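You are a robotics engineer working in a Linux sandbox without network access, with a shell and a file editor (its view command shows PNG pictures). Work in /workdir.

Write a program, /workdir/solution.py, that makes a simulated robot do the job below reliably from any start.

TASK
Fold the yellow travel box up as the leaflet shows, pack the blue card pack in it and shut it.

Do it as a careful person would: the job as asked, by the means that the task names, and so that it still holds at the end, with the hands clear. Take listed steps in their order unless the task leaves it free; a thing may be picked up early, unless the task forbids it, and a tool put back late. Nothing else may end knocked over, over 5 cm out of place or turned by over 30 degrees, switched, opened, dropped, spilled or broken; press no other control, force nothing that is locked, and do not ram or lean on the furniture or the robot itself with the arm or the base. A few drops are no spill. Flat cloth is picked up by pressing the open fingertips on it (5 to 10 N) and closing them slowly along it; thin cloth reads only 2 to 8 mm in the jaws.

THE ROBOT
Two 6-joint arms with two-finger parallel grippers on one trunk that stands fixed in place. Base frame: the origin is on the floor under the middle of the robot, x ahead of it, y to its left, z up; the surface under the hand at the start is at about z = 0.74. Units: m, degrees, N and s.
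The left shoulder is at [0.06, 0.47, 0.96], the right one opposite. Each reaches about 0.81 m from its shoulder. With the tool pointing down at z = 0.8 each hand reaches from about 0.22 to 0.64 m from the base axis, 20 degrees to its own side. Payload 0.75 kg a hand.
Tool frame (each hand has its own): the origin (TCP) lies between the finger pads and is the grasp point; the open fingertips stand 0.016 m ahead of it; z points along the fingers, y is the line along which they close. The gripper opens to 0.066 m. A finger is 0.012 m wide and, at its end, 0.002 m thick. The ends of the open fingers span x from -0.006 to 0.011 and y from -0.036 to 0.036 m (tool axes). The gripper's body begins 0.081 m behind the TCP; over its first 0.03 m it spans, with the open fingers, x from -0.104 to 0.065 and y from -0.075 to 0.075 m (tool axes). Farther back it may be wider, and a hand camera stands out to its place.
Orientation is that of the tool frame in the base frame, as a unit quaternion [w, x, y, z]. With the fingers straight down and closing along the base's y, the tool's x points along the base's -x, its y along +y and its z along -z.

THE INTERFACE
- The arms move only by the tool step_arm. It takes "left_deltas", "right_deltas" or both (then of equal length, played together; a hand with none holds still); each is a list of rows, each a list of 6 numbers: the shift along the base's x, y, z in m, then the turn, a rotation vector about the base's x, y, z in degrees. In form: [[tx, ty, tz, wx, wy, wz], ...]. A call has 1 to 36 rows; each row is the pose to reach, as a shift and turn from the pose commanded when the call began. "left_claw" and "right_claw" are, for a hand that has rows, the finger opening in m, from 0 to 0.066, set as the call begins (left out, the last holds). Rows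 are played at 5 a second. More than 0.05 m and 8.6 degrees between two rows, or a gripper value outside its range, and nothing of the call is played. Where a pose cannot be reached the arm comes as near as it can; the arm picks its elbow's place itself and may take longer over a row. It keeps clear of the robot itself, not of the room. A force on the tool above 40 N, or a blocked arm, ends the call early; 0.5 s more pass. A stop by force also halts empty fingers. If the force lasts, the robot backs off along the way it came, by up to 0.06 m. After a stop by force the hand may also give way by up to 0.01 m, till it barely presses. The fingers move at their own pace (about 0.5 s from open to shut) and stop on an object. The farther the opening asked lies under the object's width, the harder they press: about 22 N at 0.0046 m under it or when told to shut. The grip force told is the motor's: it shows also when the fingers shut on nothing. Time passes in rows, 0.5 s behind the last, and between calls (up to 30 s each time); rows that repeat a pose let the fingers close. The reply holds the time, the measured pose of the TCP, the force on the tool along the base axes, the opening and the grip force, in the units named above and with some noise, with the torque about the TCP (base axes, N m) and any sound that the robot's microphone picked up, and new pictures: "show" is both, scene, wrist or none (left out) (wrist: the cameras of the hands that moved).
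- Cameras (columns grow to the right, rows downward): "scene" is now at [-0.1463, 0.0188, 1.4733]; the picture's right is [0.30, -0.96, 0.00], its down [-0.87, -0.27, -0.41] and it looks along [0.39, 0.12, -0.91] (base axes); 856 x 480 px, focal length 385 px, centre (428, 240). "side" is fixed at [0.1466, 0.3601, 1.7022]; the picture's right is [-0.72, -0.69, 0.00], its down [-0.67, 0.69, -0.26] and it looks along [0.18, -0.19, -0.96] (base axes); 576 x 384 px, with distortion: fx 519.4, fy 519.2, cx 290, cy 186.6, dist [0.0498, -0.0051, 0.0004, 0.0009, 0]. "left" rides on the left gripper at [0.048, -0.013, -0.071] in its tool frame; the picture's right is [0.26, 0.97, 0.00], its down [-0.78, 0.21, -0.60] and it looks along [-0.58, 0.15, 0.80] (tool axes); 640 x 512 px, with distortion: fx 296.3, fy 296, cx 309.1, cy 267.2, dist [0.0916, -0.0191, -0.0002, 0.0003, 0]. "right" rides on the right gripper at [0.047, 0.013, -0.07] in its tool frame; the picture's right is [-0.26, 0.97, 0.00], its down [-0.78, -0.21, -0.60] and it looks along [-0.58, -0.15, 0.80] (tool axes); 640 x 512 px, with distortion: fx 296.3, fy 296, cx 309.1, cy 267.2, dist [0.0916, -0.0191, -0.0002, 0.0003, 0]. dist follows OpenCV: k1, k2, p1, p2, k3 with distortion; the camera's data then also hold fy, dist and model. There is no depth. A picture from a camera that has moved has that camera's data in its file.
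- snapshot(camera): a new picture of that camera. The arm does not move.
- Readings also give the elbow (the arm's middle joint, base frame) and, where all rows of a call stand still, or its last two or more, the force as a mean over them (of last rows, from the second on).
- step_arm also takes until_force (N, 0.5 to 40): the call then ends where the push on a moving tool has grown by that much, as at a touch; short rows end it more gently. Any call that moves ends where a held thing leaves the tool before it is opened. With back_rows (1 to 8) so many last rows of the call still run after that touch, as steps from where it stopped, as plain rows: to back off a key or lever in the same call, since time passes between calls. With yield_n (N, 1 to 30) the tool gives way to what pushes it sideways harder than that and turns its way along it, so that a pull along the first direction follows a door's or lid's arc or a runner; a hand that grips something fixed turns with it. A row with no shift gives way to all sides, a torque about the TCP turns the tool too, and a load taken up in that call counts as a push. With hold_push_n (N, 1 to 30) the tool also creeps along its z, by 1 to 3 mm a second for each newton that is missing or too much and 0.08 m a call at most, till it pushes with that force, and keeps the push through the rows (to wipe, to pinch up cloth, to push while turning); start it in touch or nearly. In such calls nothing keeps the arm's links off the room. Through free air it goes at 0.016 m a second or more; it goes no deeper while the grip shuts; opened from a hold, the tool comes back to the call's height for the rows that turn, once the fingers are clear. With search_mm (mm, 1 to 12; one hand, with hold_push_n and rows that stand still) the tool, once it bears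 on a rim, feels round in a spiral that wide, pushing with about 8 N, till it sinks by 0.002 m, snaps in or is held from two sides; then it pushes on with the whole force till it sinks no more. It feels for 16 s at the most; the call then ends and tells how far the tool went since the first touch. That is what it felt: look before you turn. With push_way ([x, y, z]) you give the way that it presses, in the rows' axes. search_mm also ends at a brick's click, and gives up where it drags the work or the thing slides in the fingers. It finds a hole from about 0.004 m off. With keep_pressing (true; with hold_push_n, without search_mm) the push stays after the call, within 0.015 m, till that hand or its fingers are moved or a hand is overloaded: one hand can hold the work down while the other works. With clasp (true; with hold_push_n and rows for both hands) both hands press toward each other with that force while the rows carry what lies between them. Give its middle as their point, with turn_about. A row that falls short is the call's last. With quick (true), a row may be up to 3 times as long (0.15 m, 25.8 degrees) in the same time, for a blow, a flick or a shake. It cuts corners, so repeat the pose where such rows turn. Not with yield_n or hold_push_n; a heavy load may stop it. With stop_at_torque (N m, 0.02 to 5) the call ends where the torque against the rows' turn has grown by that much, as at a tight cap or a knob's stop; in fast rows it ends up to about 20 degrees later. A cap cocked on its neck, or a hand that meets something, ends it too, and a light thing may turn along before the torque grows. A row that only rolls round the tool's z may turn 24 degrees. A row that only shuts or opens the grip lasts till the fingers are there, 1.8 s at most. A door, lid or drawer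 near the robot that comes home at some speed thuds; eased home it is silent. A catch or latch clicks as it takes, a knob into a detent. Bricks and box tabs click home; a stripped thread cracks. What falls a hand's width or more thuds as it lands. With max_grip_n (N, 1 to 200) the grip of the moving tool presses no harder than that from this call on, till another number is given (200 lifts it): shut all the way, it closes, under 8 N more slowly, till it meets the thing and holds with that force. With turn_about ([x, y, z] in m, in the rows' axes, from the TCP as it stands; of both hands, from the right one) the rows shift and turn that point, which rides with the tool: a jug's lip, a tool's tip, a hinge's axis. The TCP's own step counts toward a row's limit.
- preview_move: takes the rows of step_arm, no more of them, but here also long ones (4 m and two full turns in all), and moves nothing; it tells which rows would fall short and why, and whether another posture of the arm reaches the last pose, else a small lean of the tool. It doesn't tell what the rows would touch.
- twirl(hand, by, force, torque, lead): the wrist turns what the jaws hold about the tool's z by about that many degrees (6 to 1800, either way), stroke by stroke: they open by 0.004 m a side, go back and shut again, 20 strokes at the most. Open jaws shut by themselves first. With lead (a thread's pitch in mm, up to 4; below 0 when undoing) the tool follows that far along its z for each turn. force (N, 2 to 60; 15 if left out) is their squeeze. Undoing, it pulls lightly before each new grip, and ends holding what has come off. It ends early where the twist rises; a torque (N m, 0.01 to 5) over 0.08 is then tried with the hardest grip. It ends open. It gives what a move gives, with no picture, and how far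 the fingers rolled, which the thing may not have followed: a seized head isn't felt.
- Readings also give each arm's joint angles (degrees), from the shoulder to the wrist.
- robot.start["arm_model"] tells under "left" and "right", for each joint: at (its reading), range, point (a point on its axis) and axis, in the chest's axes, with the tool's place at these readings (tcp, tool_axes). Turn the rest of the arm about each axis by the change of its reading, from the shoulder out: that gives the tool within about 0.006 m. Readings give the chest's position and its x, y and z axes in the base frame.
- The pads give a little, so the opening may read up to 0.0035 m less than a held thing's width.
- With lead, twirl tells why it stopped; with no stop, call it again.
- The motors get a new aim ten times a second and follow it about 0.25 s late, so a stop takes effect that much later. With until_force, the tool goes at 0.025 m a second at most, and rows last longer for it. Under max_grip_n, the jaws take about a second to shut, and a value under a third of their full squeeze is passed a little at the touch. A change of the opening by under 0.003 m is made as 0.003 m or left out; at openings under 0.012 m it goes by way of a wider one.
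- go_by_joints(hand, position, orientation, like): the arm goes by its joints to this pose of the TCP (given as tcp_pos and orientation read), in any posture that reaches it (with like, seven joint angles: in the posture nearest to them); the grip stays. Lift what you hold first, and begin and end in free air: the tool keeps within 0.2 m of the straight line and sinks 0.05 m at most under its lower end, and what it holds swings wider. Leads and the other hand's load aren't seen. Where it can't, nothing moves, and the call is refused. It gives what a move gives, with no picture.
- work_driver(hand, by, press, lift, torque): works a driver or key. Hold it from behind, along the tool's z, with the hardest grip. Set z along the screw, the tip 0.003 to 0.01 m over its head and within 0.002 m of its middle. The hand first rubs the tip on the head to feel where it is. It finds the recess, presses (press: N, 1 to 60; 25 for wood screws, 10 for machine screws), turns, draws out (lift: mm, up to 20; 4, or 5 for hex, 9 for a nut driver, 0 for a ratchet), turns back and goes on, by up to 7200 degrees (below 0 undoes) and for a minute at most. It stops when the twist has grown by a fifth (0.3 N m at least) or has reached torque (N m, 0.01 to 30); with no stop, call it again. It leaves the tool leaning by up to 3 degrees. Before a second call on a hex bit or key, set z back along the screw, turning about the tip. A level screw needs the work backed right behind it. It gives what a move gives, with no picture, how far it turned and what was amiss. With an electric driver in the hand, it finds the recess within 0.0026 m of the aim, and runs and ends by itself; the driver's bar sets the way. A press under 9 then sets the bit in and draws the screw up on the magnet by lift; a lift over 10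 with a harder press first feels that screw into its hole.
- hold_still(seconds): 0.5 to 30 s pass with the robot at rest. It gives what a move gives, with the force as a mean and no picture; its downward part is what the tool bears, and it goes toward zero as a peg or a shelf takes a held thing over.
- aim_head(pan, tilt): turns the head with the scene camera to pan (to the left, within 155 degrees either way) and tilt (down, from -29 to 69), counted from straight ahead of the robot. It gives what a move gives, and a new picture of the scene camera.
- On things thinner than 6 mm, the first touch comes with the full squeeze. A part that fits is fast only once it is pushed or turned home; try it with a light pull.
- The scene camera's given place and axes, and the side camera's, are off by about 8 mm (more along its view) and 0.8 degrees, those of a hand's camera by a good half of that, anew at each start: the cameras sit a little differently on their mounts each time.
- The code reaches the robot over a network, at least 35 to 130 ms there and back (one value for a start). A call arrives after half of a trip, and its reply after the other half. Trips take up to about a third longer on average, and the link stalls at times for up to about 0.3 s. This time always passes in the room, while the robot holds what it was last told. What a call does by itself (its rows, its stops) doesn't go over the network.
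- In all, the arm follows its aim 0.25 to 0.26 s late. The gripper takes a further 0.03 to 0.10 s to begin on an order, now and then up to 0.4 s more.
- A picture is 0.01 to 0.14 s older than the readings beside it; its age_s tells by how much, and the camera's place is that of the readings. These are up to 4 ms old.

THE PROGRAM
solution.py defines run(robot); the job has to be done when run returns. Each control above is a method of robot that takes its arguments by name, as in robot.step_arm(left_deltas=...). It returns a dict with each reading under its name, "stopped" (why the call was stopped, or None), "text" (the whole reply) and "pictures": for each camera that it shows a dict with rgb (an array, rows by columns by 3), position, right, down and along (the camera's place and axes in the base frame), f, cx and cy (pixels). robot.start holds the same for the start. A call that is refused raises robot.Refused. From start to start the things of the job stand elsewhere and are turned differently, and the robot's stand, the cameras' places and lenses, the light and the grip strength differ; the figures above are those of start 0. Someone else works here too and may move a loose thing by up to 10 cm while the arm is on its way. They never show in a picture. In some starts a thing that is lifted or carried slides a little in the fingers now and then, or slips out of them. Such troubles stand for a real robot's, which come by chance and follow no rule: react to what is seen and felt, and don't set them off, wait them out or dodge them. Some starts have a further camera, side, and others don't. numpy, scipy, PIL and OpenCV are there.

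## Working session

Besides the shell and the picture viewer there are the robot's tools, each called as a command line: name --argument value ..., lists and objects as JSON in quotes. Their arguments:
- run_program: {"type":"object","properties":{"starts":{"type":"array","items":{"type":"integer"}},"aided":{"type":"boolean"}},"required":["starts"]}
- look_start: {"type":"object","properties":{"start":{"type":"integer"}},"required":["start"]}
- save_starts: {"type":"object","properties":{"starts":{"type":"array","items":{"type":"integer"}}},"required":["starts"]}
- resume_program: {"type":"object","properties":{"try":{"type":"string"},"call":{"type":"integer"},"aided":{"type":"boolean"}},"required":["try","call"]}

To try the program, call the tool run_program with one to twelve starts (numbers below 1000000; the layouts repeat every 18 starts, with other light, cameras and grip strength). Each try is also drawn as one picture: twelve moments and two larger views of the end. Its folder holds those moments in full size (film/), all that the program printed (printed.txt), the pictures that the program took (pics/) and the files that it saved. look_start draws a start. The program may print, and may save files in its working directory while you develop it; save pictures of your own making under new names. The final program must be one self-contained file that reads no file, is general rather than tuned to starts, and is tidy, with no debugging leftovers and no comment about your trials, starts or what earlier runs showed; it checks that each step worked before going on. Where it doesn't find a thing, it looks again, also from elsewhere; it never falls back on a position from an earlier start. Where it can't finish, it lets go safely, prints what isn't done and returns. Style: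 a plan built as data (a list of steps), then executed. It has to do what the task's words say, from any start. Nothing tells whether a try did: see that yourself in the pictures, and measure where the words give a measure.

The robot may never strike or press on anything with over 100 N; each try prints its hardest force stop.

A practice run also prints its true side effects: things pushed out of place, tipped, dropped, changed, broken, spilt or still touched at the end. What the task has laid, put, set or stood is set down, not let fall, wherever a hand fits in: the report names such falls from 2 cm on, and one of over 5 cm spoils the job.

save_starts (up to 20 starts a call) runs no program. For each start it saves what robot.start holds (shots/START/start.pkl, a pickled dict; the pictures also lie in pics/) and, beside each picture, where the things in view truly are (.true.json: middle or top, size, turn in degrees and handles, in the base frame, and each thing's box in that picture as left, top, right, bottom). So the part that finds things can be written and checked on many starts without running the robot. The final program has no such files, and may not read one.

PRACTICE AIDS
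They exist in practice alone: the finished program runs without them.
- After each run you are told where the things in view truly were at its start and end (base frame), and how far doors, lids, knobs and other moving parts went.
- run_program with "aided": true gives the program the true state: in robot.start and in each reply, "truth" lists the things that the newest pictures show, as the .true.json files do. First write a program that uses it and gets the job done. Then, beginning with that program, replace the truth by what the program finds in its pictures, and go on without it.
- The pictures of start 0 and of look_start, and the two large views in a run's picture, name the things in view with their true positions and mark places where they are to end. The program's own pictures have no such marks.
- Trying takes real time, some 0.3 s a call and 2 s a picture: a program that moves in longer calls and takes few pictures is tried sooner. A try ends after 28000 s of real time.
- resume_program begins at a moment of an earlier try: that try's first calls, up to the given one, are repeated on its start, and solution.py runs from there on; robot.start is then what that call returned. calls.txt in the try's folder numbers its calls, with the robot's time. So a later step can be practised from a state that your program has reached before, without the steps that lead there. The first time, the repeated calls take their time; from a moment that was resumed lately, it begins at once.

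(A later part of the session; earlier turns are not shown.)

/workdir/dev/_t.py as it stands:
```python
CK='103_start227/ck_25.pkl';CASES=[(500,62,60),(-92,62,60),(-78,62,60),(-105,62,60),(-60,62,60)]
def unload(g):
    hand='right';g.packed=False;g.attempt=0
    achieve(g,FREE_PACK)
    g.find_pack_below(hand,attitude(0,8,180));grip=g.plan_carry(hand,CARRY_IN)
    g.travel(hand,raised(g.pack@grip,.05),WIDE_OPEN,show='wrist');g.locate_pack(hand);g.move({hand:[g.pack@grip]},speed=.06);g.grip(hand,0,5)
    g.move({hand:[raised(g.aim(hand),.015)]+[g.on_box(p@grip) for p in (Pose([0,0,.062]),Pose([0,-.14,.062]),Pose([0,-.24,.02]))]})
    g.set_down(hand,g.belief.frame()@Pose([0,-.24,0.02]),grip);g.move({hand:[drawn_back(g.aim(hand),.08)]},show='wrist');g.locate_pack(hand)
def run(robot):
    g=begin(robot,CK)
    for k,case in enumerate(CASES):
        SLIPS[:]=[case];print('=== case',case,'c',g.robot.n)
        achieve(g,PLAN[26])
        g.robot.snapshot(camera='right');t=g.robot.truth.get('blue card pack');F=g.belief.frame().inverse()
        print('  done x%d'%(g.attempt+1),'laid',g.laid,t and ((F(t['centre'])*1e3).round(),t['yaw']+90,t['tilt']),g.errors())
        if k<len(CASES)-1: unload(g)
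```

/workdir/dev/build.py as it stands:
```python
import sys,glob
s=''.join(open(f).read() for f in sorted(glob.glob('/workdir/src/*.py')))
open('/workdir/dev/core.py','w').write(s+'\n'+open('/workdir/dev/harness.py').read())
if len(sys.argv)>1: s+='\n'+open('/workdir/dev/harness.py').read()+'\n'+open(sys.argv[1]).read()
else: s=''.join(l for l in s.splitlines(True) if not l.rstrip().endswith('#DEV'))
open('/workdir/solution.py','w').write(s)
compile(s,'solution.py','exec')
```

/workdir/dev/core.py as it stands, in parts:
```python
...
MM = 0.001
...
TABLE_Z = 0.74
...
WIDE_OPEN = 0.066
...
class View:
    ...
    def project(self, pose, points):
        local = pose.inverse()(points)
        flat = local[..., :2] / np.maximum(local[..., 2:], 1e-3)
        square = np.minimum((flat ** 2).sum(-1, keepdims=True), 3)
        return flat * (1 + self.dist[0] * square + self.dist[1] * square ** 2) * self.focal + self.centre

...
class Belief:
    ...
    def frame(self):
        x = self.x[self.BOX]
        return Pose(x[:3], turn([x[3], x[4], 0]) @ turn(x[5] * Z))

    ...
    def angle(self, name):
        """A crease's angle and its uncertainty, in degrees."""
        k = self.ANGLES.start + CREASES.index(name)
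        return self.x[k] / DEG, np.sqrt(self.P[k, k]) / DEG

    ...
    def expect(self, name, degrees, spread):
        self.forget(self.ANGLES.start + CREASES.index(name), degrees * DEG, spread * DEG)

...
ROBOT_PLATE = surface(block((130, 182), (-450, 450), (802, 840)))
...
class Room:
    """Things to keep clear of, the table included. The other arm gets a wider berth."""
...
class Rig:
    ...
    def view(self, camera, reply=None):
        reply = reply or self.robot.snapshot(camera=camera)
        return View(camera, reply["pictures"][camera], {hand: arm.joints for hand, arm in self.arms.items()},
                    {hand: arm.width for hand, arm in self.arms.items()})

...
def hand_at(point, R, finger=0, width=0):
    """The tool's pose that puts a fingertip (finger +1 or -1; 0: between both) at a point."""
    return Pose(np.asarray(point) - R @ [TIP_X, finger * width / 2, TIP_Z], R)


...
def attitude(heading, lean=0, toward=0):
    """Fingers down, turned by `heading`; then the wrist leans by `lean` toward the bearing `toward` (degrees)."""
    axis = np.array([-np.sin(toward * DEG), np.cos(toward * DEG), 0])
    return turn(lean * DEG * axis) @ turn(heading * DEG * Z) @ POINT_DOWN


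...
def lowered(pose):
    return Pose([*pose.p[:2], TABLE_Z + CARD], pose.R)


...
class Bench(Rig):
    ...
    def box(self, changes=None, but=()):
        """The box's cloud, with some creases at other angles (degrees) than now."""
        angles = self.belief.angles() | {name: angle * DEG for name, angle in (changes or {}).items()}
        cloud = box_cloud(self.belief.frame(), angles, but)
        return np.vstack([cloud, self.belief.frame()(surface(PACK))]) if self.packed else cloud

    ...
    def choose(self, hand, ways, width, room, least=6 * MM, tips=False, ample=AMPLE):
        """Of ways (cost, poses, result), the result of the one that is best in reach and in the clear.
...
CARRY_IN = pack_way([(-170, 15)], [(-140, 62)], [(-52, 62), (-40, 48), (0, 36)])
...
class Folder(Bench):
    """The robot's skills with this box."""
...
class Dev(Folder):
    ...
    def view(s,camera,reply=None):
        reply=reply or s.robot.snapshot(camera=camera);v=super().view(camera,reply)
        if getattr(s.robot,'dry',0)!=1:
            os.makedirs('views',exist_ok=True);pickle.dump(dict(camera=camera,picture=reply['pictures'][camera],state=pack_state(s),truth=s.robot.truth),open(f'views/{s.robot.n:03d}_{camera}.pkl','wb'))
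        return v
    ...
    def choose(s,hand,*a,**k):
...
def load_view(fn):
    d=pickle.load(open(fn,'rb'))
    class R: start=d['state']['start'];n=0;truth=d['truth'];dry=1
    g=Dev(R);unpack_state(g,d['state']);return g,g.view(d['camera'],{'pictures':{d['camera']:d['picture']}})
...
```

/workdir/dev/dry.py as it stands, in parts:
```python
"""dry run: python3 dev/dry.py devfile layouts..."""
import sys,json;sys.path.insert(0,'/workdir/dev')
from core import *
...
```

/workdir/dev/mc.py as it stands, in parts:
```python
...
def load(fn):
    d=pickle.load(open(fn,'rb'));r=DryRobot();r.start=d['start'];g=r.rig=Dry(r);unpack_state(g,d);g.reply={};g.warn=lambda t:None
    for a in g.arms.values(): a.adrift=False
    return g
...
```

run_program --starts '[308,401,402,403]'

```text
start 308: the program ran to its end; ended at 1239 s after 516 calls; force stops 0; side effects: travel cards on the floor; picture: runs/118_start308/film.png
truly, at the start (base frame, m): yellow travel box middle [0.379, 0.239, 0.741], turned -58.0 degrees; blue card pack middle [0.422, -0.052, 0.752], turned -74.0 degrees; yellow travel box inside top [0.382, 0.241, 0.742], turned -58.0 degrees; yellow travel box left back ear middle [0.385, 0.376, 0.741], turned to 0.0 degrees (shut 90.0, open 0.0); yellow travel box left inner wall middle [0.291, 0.38, 0.741], turned to 0.0 degrees (shut 90.0, open 0.0); yellow travel box left wall top middle [0.304, 0.358, 0.741], turned to 0.0 degrees (shut 90.0, open 0.0); yellow travel box left outer wall middle [0.318, 0.336, 0.741], turned to -0.0 degrees (shut 90.0, open 0.0); yellow travel box left lid wing middle [0.462, 0.409, 0.741], turned to 0.0 degrees (shut 90.0, open 0.0); yellow travel box left front ear middle [0.253, 0.293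, 0.741], turned to -0.0 degrees (shut 90.0, open 0.0); yellow travel box back wall middle [0.446, 0.281, 0.741], turned to -0.0 degrees (shut 90.0, open 0.0); yellow travel box lid middle [0.513, 0.323, 0.741], turned to -0.0 degrees (shut 90.0, open 0.0); yellow travel box front wall middle [0.312, 0.197, 0.741], turned to 0.0 degrees (shut 90.0, open 0.0); yellow travel box tuck flap middle [0.577, 0.362, 0.741], turned to -0.0 degrees (shut 90.0, open 0.0); yellow travel box right front ear middle [0.372, 0.102, 0.741], turned to -0.0 degrees (shut 90.0, open 0.0); yellow travel box right back ear middle [0.504, 0.185, 0.741], turned to 0.0 degrees (shut 90.0, open 0.0); yellow travel box right lid wing middle [0.568, 0.24, 0.741], turned to 0.0 degrees (shut 90.0, open 0.0)
truly, at the end (base frame, m): yellow travel box middle [0.364, 0.036, 0.741], turned -89.0 degrees; blue card pack middle [0.474, -0.694, 0.027], turned 4.0 degrees; yellow travel box inside top [0.368, 0.036, 0.742], turned -89.0 degrees; yellow travel box left lid wing middle [0.435, 0.136, 0.843], turned to 14.9 degrees (shut 90.0, open 0.0); yellow travel box left wall top middle [0.362, 0.124, 0.788], turned to 88.1 degrees (shut 90.0, open 0.0); yellow travel box left front ear middle [0.33, 0.123, 0.763], turned to 89.5 degrees (shut 90.0, open 0.0); yellow travel box left outer wall middle [0.362, 0.127, 0.765], turned to 89.5 degrees (shut 90.0, open 0.0); yellow travel box left inner wall middle [0.362, 0.122, 0.765], turned to 92.3 degrees (shut 90.0, open 0.0); yellow travel box left back ear middle [0.394, 0.125, 0.763], turned to 89.5 degrees (shut 90.0, open 0.0); yellow travel box right lid wing middle [0.444, -0.062, 0.841], turned to 0.1 degrees (shut 90.0, open 0.0); yellow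 travel box right wall top middle [0.366, -0.053, 0.788], turned to 87.6 degrees (shut 90.0, open 0.0); yellow travel box right front ear middle [0.334, -0.054, 0.763], turned to 89.5 degrees (shut 90.0, open 0.0); yellow travel box right outer wall middle [0.366, -0.055, 0.765], turned to 89.4 degrees (shut 90.0, open 0.0); yellow travel box right inner wall middle [0.366, -0.05, 0.765], turned to 91.5 degrees (shut 90.0, open 0.0); yellow travel box right back ear middle [0.398, -0.052, 0.763], turned to 89.5 degrees (shut 90.0, open 0.0); yellow travel box tuck flap middle [0.469, 0.038, 0.908], turned to 0.0 degrees (shut 90.0, open 0.0)
truly, parts that move: yellow travel box left back ear turns from 90 (shut) to 0 (open) degrees: 0 at the start, -21.8 to 153.7 on the way, 89.5 at the end; yellow travel box left inner wall turns from 90 (shut) to 0 (open) degrees: 0 at the start, 0 to 106.4 on the way, 92.3 at the end; yellow travel box left wall top turns from 90 (shut) to 0 (open) degrees: 0 at the start, -0.3 to 101.6 on the way, 88.1 at the end; yellow travel box left outer wall turns from 90 (shut) to 0 (open) degrees: -0 at the start, -0 to 90.6 on the way, 89.5 at the end; yellow travel box left lid wing turns from 90 (shut) to 0 (open) degrees: 0 at the start, 0 to 52.5 on the way, 14.9 at the end; yellow travel box left front ear turns from 90 (shut) to 0 (open) degrees: -0 at the start, -27.7 to 154.1 on the way, 89.5 at the end; yellow travel box back wall turns from 90 (shut) to 0 (open) degrees: -0 at the start, -0.1 to 96.8 on the way, 90.2 at the end; yellow travel box lid turns from 90 (shut) to 0 (open) degrees: -0 at the start, -43.7 to 19.3 on the way, -22.4 at the end
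Trying to put the pack in the box: the pack has slid in the fingers.
Trying to put the pack in the box: the pack has slid in the fingers.
Trying to make room round the pack: the pack is never where it was.
Going on, though the robot could not quite make room round the pack.
Trying to make room round the pack: the pack is not to be seen.
Trying to make room round the pack: the pack is not to be seen.
Going on, though the robot could not quite make room round the pack.
Trying to put the pack in the box: the pack is not to be seen.
Trying to make room round the pack: the pack is not to be seen.
Trying to make room round the pack: the pack is not to be seen.
Trying to make room round the pack: the pack is not to be seen.
Trying to make room round the pack: the pack is not to be seen.
Going on, though the robot could not quite make room round the pack.
Trying to put the pack in the box: the pack is not to be seen.
Trying to make room round the pack: the pack is not to be seen.
Trying to make room round the pack: the pack is not to be seen.
Trying to make room round the pack: the pack is not to be seen.
Trying to make room round the pack: the pack is not to be seen.
Going on, though the robot could not quite make room round the pack.
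Trying to put the pack in the box: the pack is not to be seen.
Trying to make room round the pack: the pack is not to be seen.
Trying to make room round the pack: the pack is not to be seen.
Trying to make room round the pack: the pack is not to be seen.
Trying to make room round the pack: the pack is not to be seen.
Going on, though the robot could not quite make room round the pack.
Trying to put the pack in the box: the pack is not to be seen.
Stopped, as the robot could not put the pack in the box. Not done: put the pack in the box; crease the tuck flap; bend the right wing in; bend the left wing in; crease the left wing; crease the right wing; lower the lid with the wings inside; tuck the flap in and shut the lid; press the lid home.

start 401: the program ran to its end; ended at 1347 s after 448 calls; force stops 0; side effects: none; picture: runs/118_start401/film.png
truly, at the start (base frame, m): yellow travel box middle [0.252, 0.172, 0.741], turned -124.0 degrees; blue card pack middle [0.324, -0.128, 0.752], turned -71.0 degrees; yellow travel box inside top [0.255, 0.17, 0.742], turned -124.0 degrees; yellow travel box left inner wall middle [0.346, 0.309, 0.741], turned to 0.0 degrees (shut 90.0, open 0.0); yellow travel box left wall top middle [0.331, 0.288, 0.741], turned to 0.0 degrees (shut 90.0, open 0.0); yellow travel box left outer wall middle [0.317, 0.267, 0.741], turned to -0.0 degrees (shut 90.0, open 0.0); yellow travel box left front ear middle [0.252, 0.309, 0.741], turned to -0.0 degrees (shut 90.0, open 0.0); yellow travel box left back ear middle [0.38, 0.221, 0.741], turned to 0.0 degrees (shut 90.0, open 0.0); yellow travel box front wall middle [0.187, 0.217, 0.741], turned to 0.0 degrees (shut 90.0, open 0.0); yellow travel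 box left lid wing middle [0.441, 0.164, 0.741], turned to 0.0 degrees (shut 90.0, open 0.0); yellow travel box back wall middle [0.318, 0.127, 0.741], turned to -0.0 degrees (shut 90.0, open 0.0); yellow travel box right lid wing middle [0.328, -0.001, 0.741], turned to 0.0 degrees (shut 90.0, open 0.0); yellow travel box right back ear middle [0.253, 0.035, 0.741], turned to 0.0 degrees (shut 90.0, open 0.0); yellow travel box lid middle [0.382, 0.083, 0.741], turned to -0.0 degrees (shut 90.0, open 0.0); yellow travel box right inner wall middle [0.159, 0.035, 0.741], turned to 0.0 degrees (shut 90.0, open 0.0); yellow travel box right outer wall middle [0.188, 0.078, 0.741], turned to 0.0 degrees (shut 90.0, open 0.0)
truly, at the end (base frame, m): yellow travel box middle [0.349, 0.033, 0.741], turned -87.0 degrees; blue card pack middle [0.342, 0.03, 0.754], turned -86.0 degrees; yellow travel box inside top [0.353, 0.033, 0.742], turned -87.0 degrees; yellow travel box left wall top middle [0.345, 0.122, 0.788], turned to 88.3 degrees (shut 90.0, open 0.0); yellow travel box left outer wall middle [0.345, 0.124, 0.765], turned to 89.4 degrees (shut 90.0, open 0.0); yellow travel box left front ear middle [0.313, 0.12, 0.763], turned to 89.5 degrees (shut 90.0, open 0.0); yellow travel box left inner wall middle [0.345, 0.119, 0.765], turned to 90.8 degrees (shut 90.0, open 0.0); yellow travel box left lid wing middle [0.343, 0.115, 0.769], turned to 89.7 degrees (shut 90.0, open 0.0); yellow travel box left back ear middle [0.376, 0.123, 0.763], turned to 89.5 degrees (shut 90.0, open 0.0); yellow travel box right wall top middle [0.354, -0.056, 0.788], turned to 87.5 degrees (shut 90.0, open 0.0); yellow travel box right outer wall middle [0.354, -0.058, 0.765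], turned to 89.4 degrees (shut 90.0, open 0.0); yellow travel box right inner wall middle [0.354, -0.053, 0.765], turned to 91.6 degrees (shut 90.0, open 0.0); yellow travel box right lid wing middle [0.352, -0.05, 0.769], turned to 90.0 degrees (shut 90.0, open 0.0); yellow travel box right back ear middle [0.385, -0.054, 0.763], turned to 89.5 degrees (shut 90.0, open 0.0); yellow travel box lid middle [0.349, 0.033, 0.786], turned to 91.1 degrees (shut 90.0, open 0.0); yellow travel box front wall middle [0.293, 0.03, 0.764], turned to 89.3 degrees (shut 90.0, open 0.0)
truly, parts that move: yellow travel box left inner wall turns from 90 (shut) to 0 (open) degrees: 0 at the start, 0 to 101.9 on the way, 90.8 at the end; yellow travel box left wall top turns from 90 (shut) to 0 (open) degrees: 0 at the start, -0.3 to 102.7 on the way, 88.3 at the end; yellow travel box left outer wall turns from 90 (shut) to 0 (open) degrees: -0 at the start, -0.2 to 90.5 on the way, 89.4 at the end; yellow travel box left front ear turns from 90 (shut) to 0 (open) degrees: -0 at the start, -26.9 to 155.4 on the way, 89.5 at the end; yellow travel box left back ear turns from 90 (shut) to 0 (open) degrees: 0 at the start, -24.6 to 151.7 on the way, 89.5 at the end; yellow travel box front wall turns from 90 (shut) to 0 (open) degrees: 0 at the start, 0 to 148.3 on the way, 89.3 at the end; yellow travel box left lid wing turns from 90 (shut) to 0 (open) degrees: 0 at the start, 0 to 150.3 on the way, 89.7 at the end; yellow travel box back wall turns from 90 (shut) to 0 (open) degrees: -0 at the start, -0.1 to 118.8 on the way, 91.1 at the end

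start 402: the program ran to its end; ended at 1206 s after 413 calls; force stops 0; side effects: none; picture: runs/118_start402/film.png
truly, at the start (base frame, m): yellow travel box middle [0.353, 0.141, 0.741], turned -51.0 degrees; blue card pack middle [0.401, -0.103, 0.752], turned -70.0 degrees; yellow travel box inside top [0.356, 0.143, 0.742], turned -51.0 degrees; yellow travel box right front ear middle [0.365, 0.004, 0.741], turned to -0.0 degrees (shut 90.0, open 0.0); yellow travel box right wall top middle [0.442, 0.032, 0.741], turned to 0.0 degrees (shut 90.0, open 0.0); yellow travel box right outer wall middle [0.426, 0.052, 0.741], turned to 0.0 degrees (shut 90.0, open 0.0); yellow travel box right inner wall middle [0.458, 0.013, 0.741], turned to 0.0 degrees (shut 90.0, open 0.0); yellow travel box front wall middle [0.292, 0.091, 0.741], turned to 0.0 degrees (shut 90.0, open 0.0); yellow travel box right back ear middle [0.485, 0.103, 0.741], turned to 0.0 degrees (shut 90.0, open 0.0); yellow travel box left back ear middle [0.342, 0.277, 0.741], turned to 0.0 degrees (shut 90.0, open 0.0); yellow travel box left lid wing middle [0.414, 0.32, 0.741], turned to 0.0 degrees (shut 90.0, open 0.0); yellow travel box left outer wall middle [0.281, 0.229, 0.741], turned to -0.0 degrees (shut 90.0, open 0.0); yellow travel box left wall top middle [0.264, 0.249, 0.741], turned to 0.0 degrees (shut 90.0, open 0.0); yellow travel box left inner wall middle [0.248, 0.269, 0.741], turned to 0.0 degrees (shut 90.0, open 0.0); yellow travel box back wall middle [0.415, 0.191, 0.741], turned to -0.0 degrees (shut 90.0, open 0.0); yellow travel box left front ear middle [0.222, 0.178, 0.741], turned to -0.0 degrees (shut 90.0, open 0.0)
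truly, at the end (base frame, m): yellow travel box middle [0.355, 0.03, 0.741], turned -88.0 degrees; blue card pack middle [0.35, 0.026, 0.754], turned -88.0 degrees; yellow travel box inside top [0.359, 0.03, 0.742], turned -88.0 degrees; yellow travel box left wall top middle [0.353, 0.119, 0.788], turned to 87.8 degrees (shut 90.0, open 0.0); yellow travel box left front ear middle [0.321, 0.118, 0.763], turned to 89.5 degrees (shut 90.0, open 0.0); yellow travel box left outer wall middle [0.353, 0.121, 0.765], turned to 89.4 degrees (shut 90.0, open 0.0); yellow travel box left inner wall middle [0.353, 0.116, 0.765], turned to 91.4 degrees (shut 90.0, open 0.0); yellow travel box left lid wing middle [0.351, 0.113, 0.769], turned to 89.9 degrees (shut 90.0, open 0.0); yellow travel box left back ear middle [0.384, 0.12, 0.763], turned to 89.5 degrees (shut 90.0, open 0.0); yellow travel box right wall top middle [0.358, -0.059, 0.788], turned to 87.9 degrees (shut 90.0, open 0.0); yellow travel box right outer wall middle [0.358, -0.061, 0.765], turned to 89.4 degrees (shut 90.0, open 0.0); yellow travel box right inner wall middle [0.358, -0.056, 0.765], turned to 91.2 degrees (shut 90.0, open 0.0); yellow travel box right lid wing middle [0.356, -0.052, 0.769], turned to 89.8 degrees (shut 90.0, open 0.0); yellow travel box right back ear middle [0.389, -0.058, 0.763], turned to 89.5 degrees (shut 90.0, open 0.0); yellow travel box lid middle [0.356, 0.03, 0.786], turned to 91.1 degrees (shut 90.0, open 0.0); yellow travel box front wall middle [0.299, 0.029, 0.764], turned to 89.4 degrees (shut 90.0, open 0.0)
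truly, parts that move: yellow travel box right front ear turns from 90 (shut) to 0 (open) degrees: -0 at the start, -23.6 to 153.2 on the way, 89.5 at the end; yellow travel box right wall top turns from 90 (shut) to 0 (open) degrees: 0 at the start, -0.2 to 102.5 on the way, 87.9 at the end; yellow travel box right outer wall turns from 90 (shut) to 0 (open) degrees: 0 at the start, -0.2 to 90.6 on the way, 89.4 at the end; yellow travel box right inner wall turns from 90 (shut) to 0 (open) degrees: 0 at the start, 0 to 105.7 on the way, 91.2 at the end; yellow travel box front wall turns from 90 (shut) to 0 (open) degrees: 0 at the start, 0 to 147.2 on the way, 89.4 at the end; yellow travel box right back ear turns from 90 (shut) to 0 (open) degrees: 0 at the start, -23.8 to 153.3 on the way, 89.5 at the end; yellow travel box left back ear turns from 90 (shut) to 0 (open) degrees: 0 at the start, -23.8 to 153.9 on the way, 89.5 at the end; yellow travel box left lid wing turns from 90 (shut) to 0 (open) degrees: 0 at the start, 0 to 150.8 on the way, 89.9 at the end

start 403: the program ran to its end; ended at 1399 s after 468 calls; force stops 0; side effects: none; picture: runs/118_start403/film.png
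truly, at the start (base frame, m): yellow travel box middle [0.233, 0.184, 0.741], turned -96.0 degrees; blue card pack middle [0.325, -0.046, 0.752], turned -80.0 degrees; yellow travel box inside top [0.237, 0.183, 0.742], turned -96.0 degrees; yellow travel box right back ear middle [0.298, 0.063, 0.741], turned to 0.0 degrees (shut 90.0, open 0.0); yellow travel box right wall top middle [0.217, 0.044, 0.741], turned to 0.0 degrees (shut 90.0, open 0.0); yellow travel box right inner wall middle [0.215, 0.019, 0.741], turned to 0.0 degrees (shut 90.0, open 0.0); yellow travel box right outer wall middle [0.22, 0.07, 0.741], turned to 0.0 degrees (shut 90.0, open 0.0); yellow travel box right lid wing middle [0.381, 0.067, 0.741], turned to 0.0 degrees (shut 90.0, open 0.0); yellow travel box back wall middle [0.312, 0.175, 0.741], turned to -0.0 degrees (shut 90.0, open 0.0); yellow travel box lid middle [0.39, 0.167, 0.741], turned to -0.0 degrees (shut 90.0, open 0.0); yellow travel box front wall middle [0.154, 0.192, 0.741], turned to 0.0 degrees (shut 90.0, open 0.0); yellow travel box tuck flap middle [0.464, 0.158, 0.741], turned to -0.0 degrees (shut 90.0, open 0.0); yellow travel box left inner wall middle [0.251, 0.349, 0.741], turned to 0.0 degrees (shut 90.0, open 0.0); yellow travel box left wall top middle [0.248, 0.323, 0.741], turned to 0.0 degrees (shut 90.0, open 0.0); yellow travel box left back ear middle [0.323, 0.287, 0.741], turned to 0.0 degrees (shut 90.0, open 0.0); yellow travel box left lid wing middle [0.403, 0.265, 0.741], turned to 0.0 degrees (shut 90.0, open 0.0)
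truly, at the end (base frame, m): yellow travel box middle [0.358, 0.029, 0.741], turned -88.0 degrees; yellow travel box inside top [0.362, 0.03, 0.742], turned -88.0 degrees; yellow travel box left wall top middle [0.355, 0.118, 0.788], turned to 87.5 degrees (shut 90.0, open 0.0); yellow travel box left outer wall middle [0.355, 0.12, 0.765], turned to 89.4 degrees (shut 90.0, open 0.0); yellow travel box left front ear middle [0.323, 0.117, 0.763], turned to 89.5 degrees (shut 90.0, open 0.0); yellow travel box left inner wall middle [0.355, 0.115, 0.765], turned to 91.7 degrees (shut 90.0, open 0.0); yellow travel box left lid wing middle [0.353, 0.112, 0.769], turned to 88.7 degrees (shut 90.0, open 0.0); yellow travel box left back ear middle [0.386, 0.119, 0.763], turned to 89.5 degrees (shut 90.0, open 0.0); yellow travel box right wall top middle [0.361, -0.059, 0.788], turned to 87.5 degrees (shut 90.0, open 0.0); yellow travel box right outer wall middle [0.361, -0.062, 0.765], turned to 89.4 degrees (shut 90.0, open 0.0); yellow travel box right inner wall middle [0.361, -0.056, 0.765], turned to 91.7 degrees (shut 90.0, open 0.0); yellow travel box right lid wing middle [0.359, -0.053, 0.769], turned to 91.6 degrees (shut 90.0, open 0.0); yellow travel box right back ear middle [0.392, -0.058, 0.763], turned to 89.5 degrees (shut 90.0, open 0.0); yellow travel box lid middle [0.358, 0.029, 0.786], turned to 91.2 degrees (shut 90.0, open 0.0); yellow travel box front wall middle [0.302, 0.028, 0.764], turned to 89.4 degrees (shut 90.0, open 0.0); yellow travel box tuck flap middle [0.304, 0.027, 0.763], turned to 88.2 degrees (shut 90.0, open 0.0)
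truly, parts that move: yellow travel box right back ear turns from 90 (shut) to 0 (open) degrees: 0 at the start, -22.7 to 151.3 on the way, 89.5 at the end; yellow travel box right wall top turns from 90 (shut) to 0 (open) degrees: 0 at the start, -0.2 to 101.8 on the way, 87.5 at the end; yellow travel box right inner wall turns from 90 (shut) to 0 (open) degrees: 0 at the start, 0 to 106.1 on the way, 91.7 at the end; yellow travel box right outer wall turns from 90 (shut) to 0 (open) degrees: 0 at the start, -0.2 to 90.6 on the way, 89.4 at the end; yellow travel box right lid wing turns from 90 (shut) to 0 (open) degrees: 0 at the start, 0 to 154 on the way, 91.6 at the end; yellow travel box back wall turns from 90 (shut) to 0 (open) degrees: -0 at the start, -0.1 to 119.7 on the way, 90.9 at the end; yellow travel box lid turns from 90 (shut) to 0 (open) degrees: -0 at the start, -43.9 to 91.3 on the way, 91.2 at the end; yellow travel box front wall turns from 90 (shut) to 0 (open) degrees: 0 at the start, 0 to 147.4 on the way, 89.4 at the end
Trying to fold the left back ear in: the left hand has no room to work.
```

View /workdir/runs/118_start308/film.png

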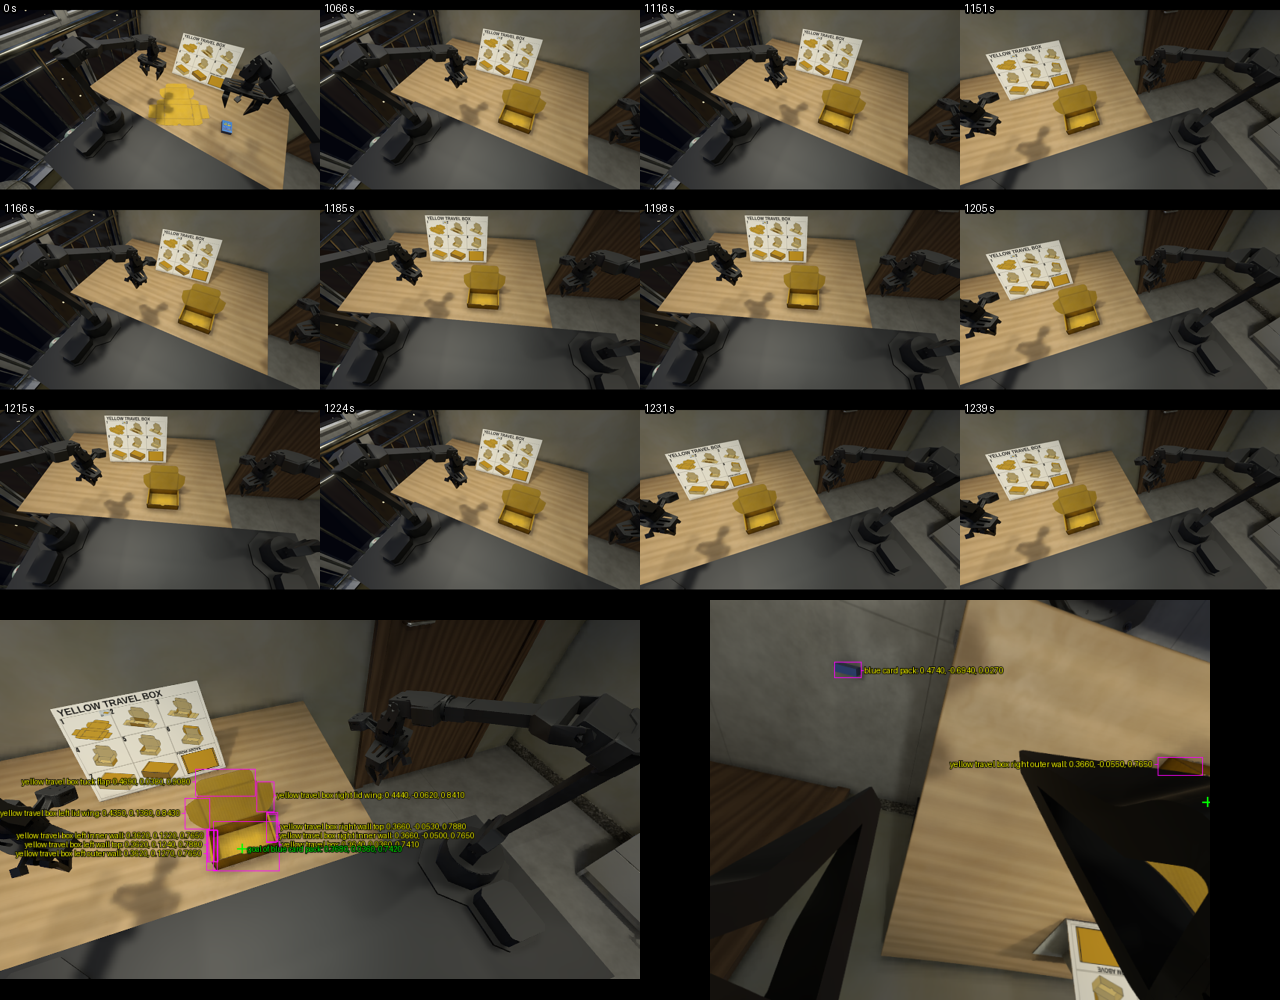

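```bash
cd /workdir; ls runs/118_start308/pics | grep png | tr '\n' ' ' | tail -c 2600; echo; grep -c . runs/118_start308/calls.txt; ls runs/118_start308
```

```text
4_scene.png 156_left.png 160_left.png 164_right.png 170_right.png 171_right.png 177_right.png 181_right.png 184_left.png 189_left.png 193_right.png 197_left.png 205_left.png 206_scene.png 211_left.png 215_right.png 223_right.png 228_right.png 231_left.png 235_right.png 253_right.png 255_left.png 259_right.png 266_right.png 271_right.png 275_left.png 282_left.png 288_left.png 291_right.png 295_left.png 314_left.png 317_left.png 318_right.png 323_left.png 323_right.png 326_right.png 327_right.png 331_right.png 340_scene.png 341_scene.png 342_right.png 343_right.png 347_right.png 348_right.png 358_scene.png 359_scene.png 360_right.png 361_right.png 362_right.png 364_scene.png 365_scene.png 366_right.png 367_right.png 375_right.png 376_right.png 384_right.png 385_right.png 393_right.png 394_right.png 396_right.png 404_right.png 405_right.png 413_right.png 414_right.png 422_right.png 424_scene.png 425_scene.png 426_scene.png 427_scene.png 428_scene.png 429_scene.png 430_right.png 432_scene.png 433_scene.png 434_scene.png 435_scene.png 436_scene.png 437_scene.png 438_right.png 440_scene.png 441_scene.png 442_scene.png 443_scene.png 444_scene.png 445_scene.png 446_right.png 448_scene.png 449_scene.png 450_scene.png 451_scene.png 452_scene.png 453_scene.png 454_right.png 456_scene.png 457_scene.png 458_scene.png 459_scene.png 460_scene.png 461_scene.png 462_right.png 464_scene.png 465_scene.png 466_scene.png 467_scene.png 468_scene.png 469_scene.png 470_right.png 472_scene.png 473_scene.png 474_scene.png 475_scene.png 476_scene.png 477_scene.png 478_right.png 480_scene.png 481_scene.png 482_scene.png 483_scene.png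 484_scene.png 485_scene.png 486_right.png 488_scene.png 489_scene.png 490_scene.png 491_scene.png 492_scene.png 493_scene.png 494_right.png 496_scene.png 497_scene.png 498_scene.png 499_scene.png 500_scene.png 501_scene.png 502_right.png 504_scene.png 505_scene.png 506_scene.png 507_scene.png 508_scene.png 509_scene.png 510_right.png 512_scene.png 513_scene.png 514_scene.png 515_scene.png 516_scene.png 517_scene.png 518_right.png 520_scene.png 521_scene.png 522_scene.png 523_scene.png 524_scene.png 525_scene.png 526_right.png 528_scene.png 529_scene.png 530_scene.png 531_scene.png 532_scene.png 533_scene.png 534_right.png 536_scene.png 537_scene.png 538_scene.png 539_scene.png 540_scene.png 541_scene.png 542_right.png 544_scene.png 545_scene.png 546_scene.png 547_scene.png 548_scene.png 549_scene.png 550_right.png 552_scene.png 553_scene.png 554_scene.png 555_scene.png 556_scene.png 557_scene.png 558_right.png 560_scene.png 561_scene.png 562_scene.png 
516
calls.txt
film
film.png
pics
printed.txt
solution.py
```

```bash
cd /workdir; cat > /tmp/s.py <<'EOF'
import cv2,sys,numpy as np
d=sys.argv[1];ims=[]
for n in sys.argv[3:]:
    im=cv2.imread(f'{d}/pics/{n}.png');
    if 'scene' not in n: im=im[::-1,::-1]
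    im=cv2.resize(im,(384,307) if 'scene' not in n else (384,215),interpolation=cv2.INTER_AREA);im=np.vstack([im,np.zeros((307-len(im),384,3),np.uint8)])
    cv2.putText(im,n,(5,16),0,.55,(255,255,255),1);ims.append(im)
c=int(sys.argv[2]);ims+=[ims[0]*0]*(-len(ims)%c)
cv2.imwrite('/tmp/a.png',np.vstack([np.hstack(ims[i:i+c]) for i in range(0,len(ims),c)]))
EOF
cp /tmp/s.py dev/ps.py; python3 dev/ps.py runs/118_start308 4 326_right 327_right 331_right 341_scene 343_right 347_right 348_right 359_scene 360_right 361_right 362_right 365_scene 366_right 367_right 375_right 384_right
```

```text
(no output)
```

View /tmp/a.png

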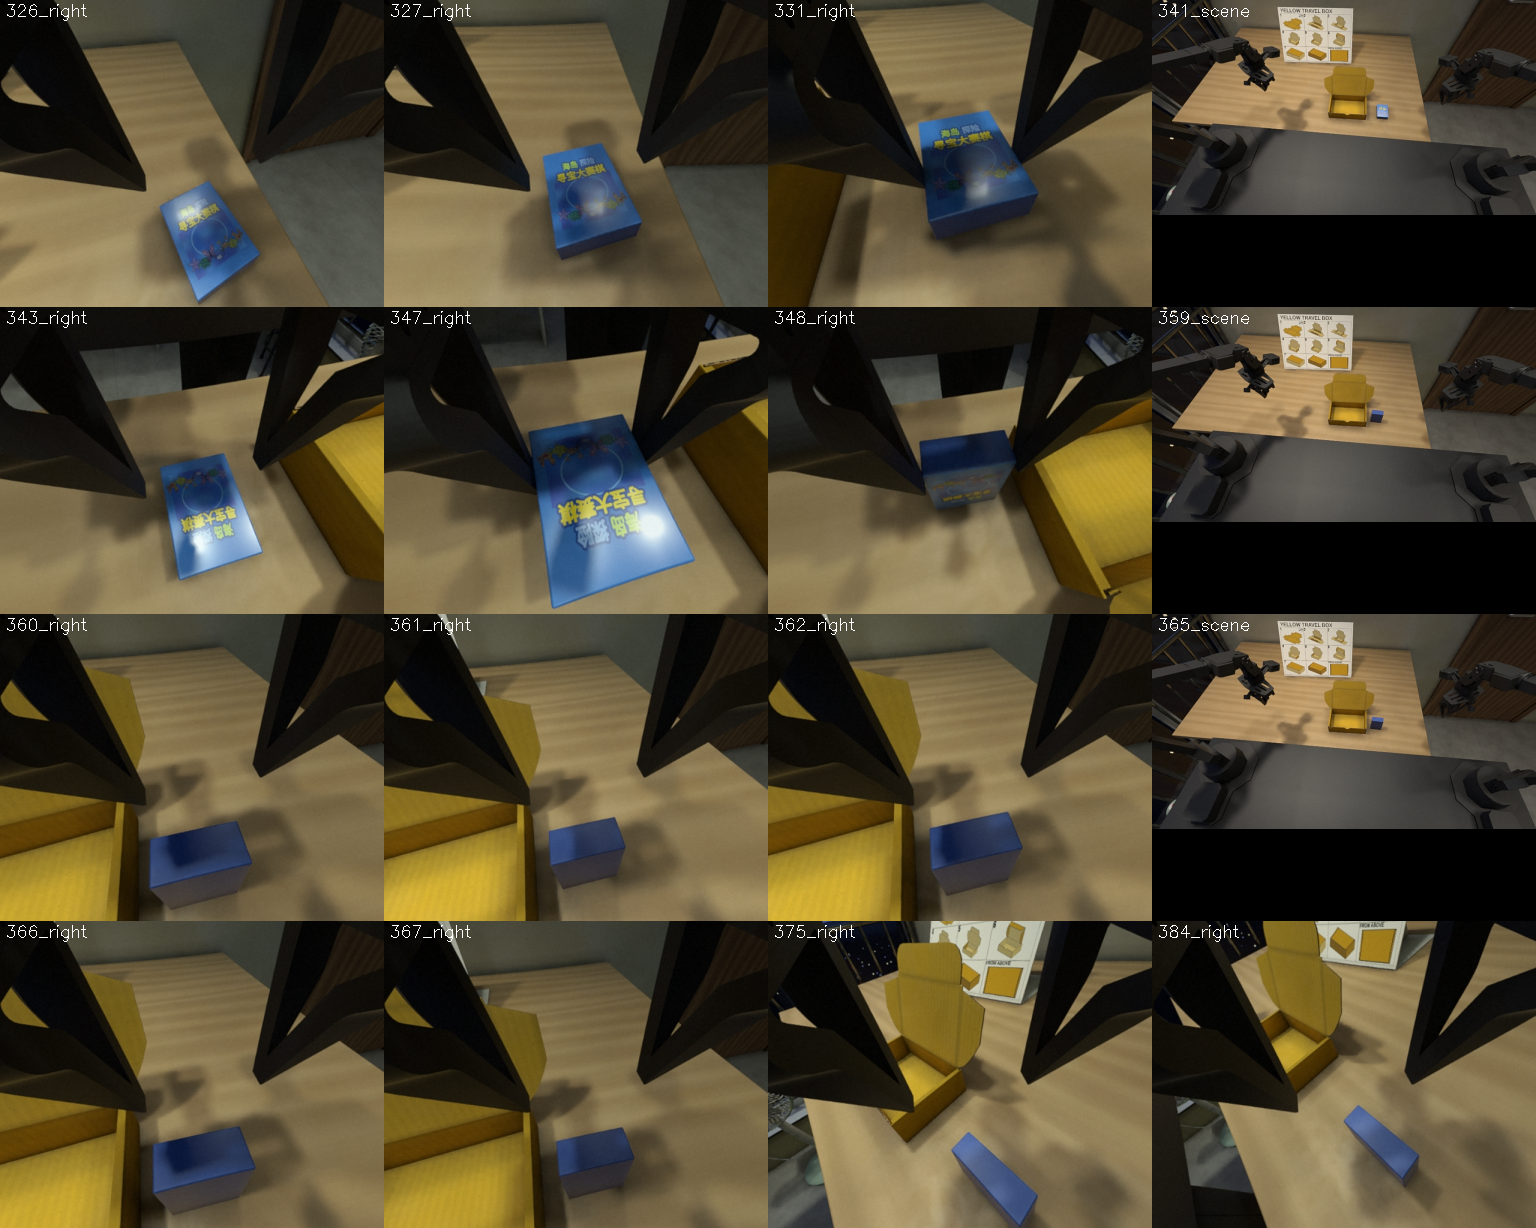

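```bash
cd /workdir; ls runs/105_start308 runs/106_start308 runs/107_start308 | grep -v "^[0-9]" | tr '\n' ' '; echo; cat runs/107_start308/printed.txt | cut -c1-170 | tail -30; cat > /tmp/t.py <<'EOF'
import sys;sys.path.insert(0,'/workdir/dev')
from core import *
import json
ims=[]
for s in list(range(18)):
    st=pickle.load(open(f'/workdir/shots/{s}/start.pkl','rb'))
    class R: start=st
    g=Folder(R());v=g.view('scene',st)
    xs,ys=np.meshgrid(np.arange(.75,.1,-.003),np.arange(-.1,-.55,-.003),indexing='ij')
    P=np.stack([xs,ys,0*xs+TABLE_Z],-1);px=v.project(v.stated,P.reshape(-1,3)).reshape(*xs.shape,2).astype(np.float32)
    im=cv2.remap(v.rgb,px[...,0],px[...,1],cv2.INTER_LINEAR).copy()
    cv2.rectangle(im,(int((.29-.027-.1)/.003),int((.75-.43-.037)/.003)),(int((.29+.027-.1)/.003),int((.75-.43+.037)/.003)),(255,0,0),1)
    cv2.putText(im,str(s),(3,14),0,.5,(255,255,255));ims.append(im[...,::-1])
cv2.imwrite('/tmp/a.png',np.vstack([np.hstack(ims[i:i+9]) for i in (0,9)]))
EOF
python3 /tmp/t.py
```

```text
runs/105_start308: calls.txt film film.png pics printed.txt solution.py  runs/106_start308: calls.txt film film.png pics printed.txt solution.py  runs/107_start308: calls.txt film film.png pics printed.txt solution.py 
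 900.8 [ 0.409 -0.278  0.803] 0.0533 22.7 (array([20., -6., -9.]), -85.0, 0) None None
 901.9 [ 0.411 -0.243  0.811] 0.0533 23.2 (array([21., -6., -9.]), -85.0, 0) None None
 902.9 [ 0.411 -0.208  0.81 ] 0.0533 23.4 (array([21., -7., -9.]), -85.0, 0) None None
 903.9 [ 0.412 -0.174  0.81 ] 0.0533 22.7 (array([21., -7., -9.]), -85.0, 0) None None
 904.9 [ 0.412 -0.138  0.809] 0.0548 0.0 (array([ 15.,  -7., -37.]), -85.0, 38) None None
 905.9 [ 0.411 -0.166  0.807] 0.0529 22.6 (array([ 16.,  -8., -37.]), -85.0, 32) None None
 906.9 [ 0.412 -0.203  0.807] 0.0529 22.9 (array([ 16.,  -7., -37.]), -85.0, 32) None None
 907.9 [ 0.412 -0.239  0.807] 0.0529 23.3 (array([ 15.,  -7., -36.]), -86.0, 32) None None
 908.9 [ 0.412 -0.274  0.808] 0.0529 23.2 (array([ 14.,  -5., -36.]), -86.0, 32) None None
 909.9 [ 0.408 -0.244  0.813] 0.0529 22.3 (array([ 16.,  -6., -37.]), -86.0, 32) None None
 910.9 [ 0.41  -0.209  0.812] 0.0529 22.4 (array([ 15.,  -6., -36.]), -86.0, 32) None None
 911.9 [ 0.41  -0.174  0.811] 0.0529 23.4 (array([ 16.,  -7., -36.]), -86.0, 32) None None
 912.9 [ 0.412 -0.138  0.81 ] 0.0529 23.2 (array([ 16.,  -8., -37.]), -85.0, 32) None None
 913.9 [ 0.412 -0.167  0.805] 0.0529 22.9 (array([ 17.,  -8., -36.]), -85.0, 30) None None
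 914.9 [ 0.412 -0.202  0.806] 0.0529 22.6 (array([ 16.,  -7., -36.]), -85.0, 30) None None
 915.9 [ 0.412 -0.237  0.808] 0.0529 23.2 (array([ 16.,  -7., -36.]), -86.0, 30) None None
 916.9 [ 0.412 -0.273  0.808] 0.0529 22.9 (array([ 15.,  -5., -36.]), -86.0, 30) None None
```

View /tmp/a.png

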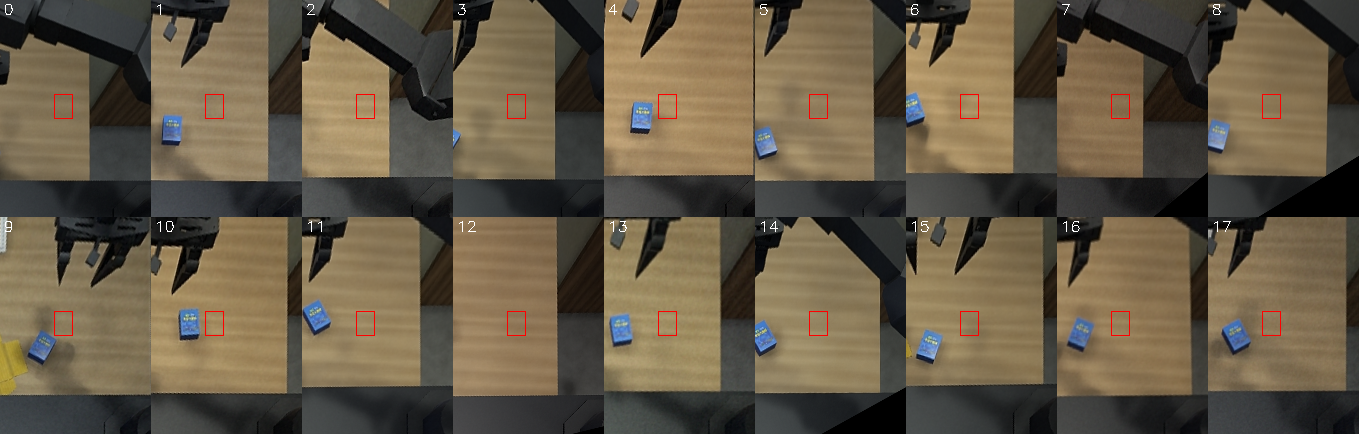

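```bash
cd /workdir; python3 dev/build.py dev/_t.py >/dev/null; grep -n "^def load_view" -A12 dev/harness.py | cut -c1-200; cat > /tmp/t.py <<'EOF'
import sys;sys.path.insert(0,'/workdir/dev')
from core import *
fn=sorted(glob.glob('/workdir/runs/108_start217/views/*right*'))
g,v=load_view([f for f in fn if int(os.path.basename(f)[:3])>=287][0])
print(g.belief.frame().p,g.pack.p,g.belief.angle('lid'))
for lid in (-22,-14):
  g.belief.expect('lid',lid,1);g.attempt=0
  places=[g.belief.frame()@p for s in CARRY_IN for p in s];places=[g.pack,*places,lowered(places[-1])]
  for off in (2,-4,-12):
    out=[]
    for heading,lean in product((0,180),(0,8,13,18,21,25)):
        grip=hand_at(np.array([off,0,6])*MM,attitude(heading,lean,180))
        try: g.choose('right',[(0,[p@grip for p in places],grip)],WIDE_OPEN,Room(g.box(),g.leaflet,ROBOT_PLATE),0,True);out.append('%d/%d:%.0f,%.0f'%(heading,lean,g.chosen[0]*1e3,g.chosen[2]))
        except NoRoom: out.append('%d/%d:-'%(heading,lean))
    print(lid,off,*out)
EOF
python3 /tmp/t.py
```

```text
182:def load_view(fn):
183-    d=pickle.load(open(fn,'rb'))
184-    class R: start=d['state']['start'];n=0;truth=d['truth'];dry=1
185-    g=Dev(R);unpack_state(g,d['state']);return g,g.view(d['camera'],{'pictures':{d['camera']:d['picture']}})
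186-def tipzoom(fn,finger=1,half=30,scale=6):
187-    g,v=load_view(fn);h=v.camera;b=g.belief;cam=b.camera(v)[0];T=g.tool(h);w=g.arms[h].width
188-    c=v.project(cam,T([TIP_X,finger*w/2,TIP_Z]));a=(255*(v.rgb/255.)**.55).astype(np.uint8)
189-    im=cv2.resize(cv2.getRectSubPix(a,(2*half,2*half),(float(c[0]),float(c[1])))[::-1,::-1],None,fx=scale,fy=scale,interpolation=cv2.INTER_CUBIC).copy()
190-    cv2.putText(im,os.path.basename(fn)[:3],(5,16),0,.55,(255,255,255),1);return im
191-
192-
193-def true_angle(g,n):
194-    if getattr(g.robot,'dry',0)==1: return g.belief.angle(n)[0]
[0.36 0.03 0.74] [ 0.43 -0.29  0.74] (np.float64(-27.701789291417565), np.float64(4.127883059084851))
-22 2 0/0:1,7 0/8:1,11 0/13:9,13 0/18:9,12 0/21:9,10 0/25:5,8 180/0:10,8 180/8:10,12 180/13:10,14 180/18:9,11 180/21:9,9 180/25:8,7
-22 -4 0/0:1,8 0/8:2,12 0/13:10,14 0/18:7,12 0/21:4,9 0/25:1,8 180/0:11,9 180/8:10,13 180/13:10,14 180/18:9,11 180/21:7,9 180/25:3,7
-22 -12 0/0:1,9 0/8:10,13 0/13:9,14 0/18:6,11 0/21:3,9 0/25:1,8 180/0:11,10 180/8:10,14 180/13:9,15 180/18:4,10 180/21:2,8 180/25:2,7
-14 2 0/0:1,7 0/8:0,11 0/13:1,13 0/18:9,12 0/21:9,10 0/25:5,8 180/0:5,8 180/8:10,12 180/13:10,14 180/18:9,11 180/21:9,9 180/25:8,7
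-14 -4 0/0:1,8 0/8:1,12 0/13:3,14 0/18:7,12 0/21:4,9 0/25:1,8 180/0:11,9 180/8:10,13 180/13:10,14 180/18:9,11 180/21:7,9 180/25:3,7
-14 -12 0/0:0,9 0/8:2,13 0/13:9,14 0/18:6,11 0/21:3,9 0/25:1,8 180/0:11,10 180/8:10,14 180/13:9,15 180/18:4,10 180/21:2,8 180/25:2,7
```

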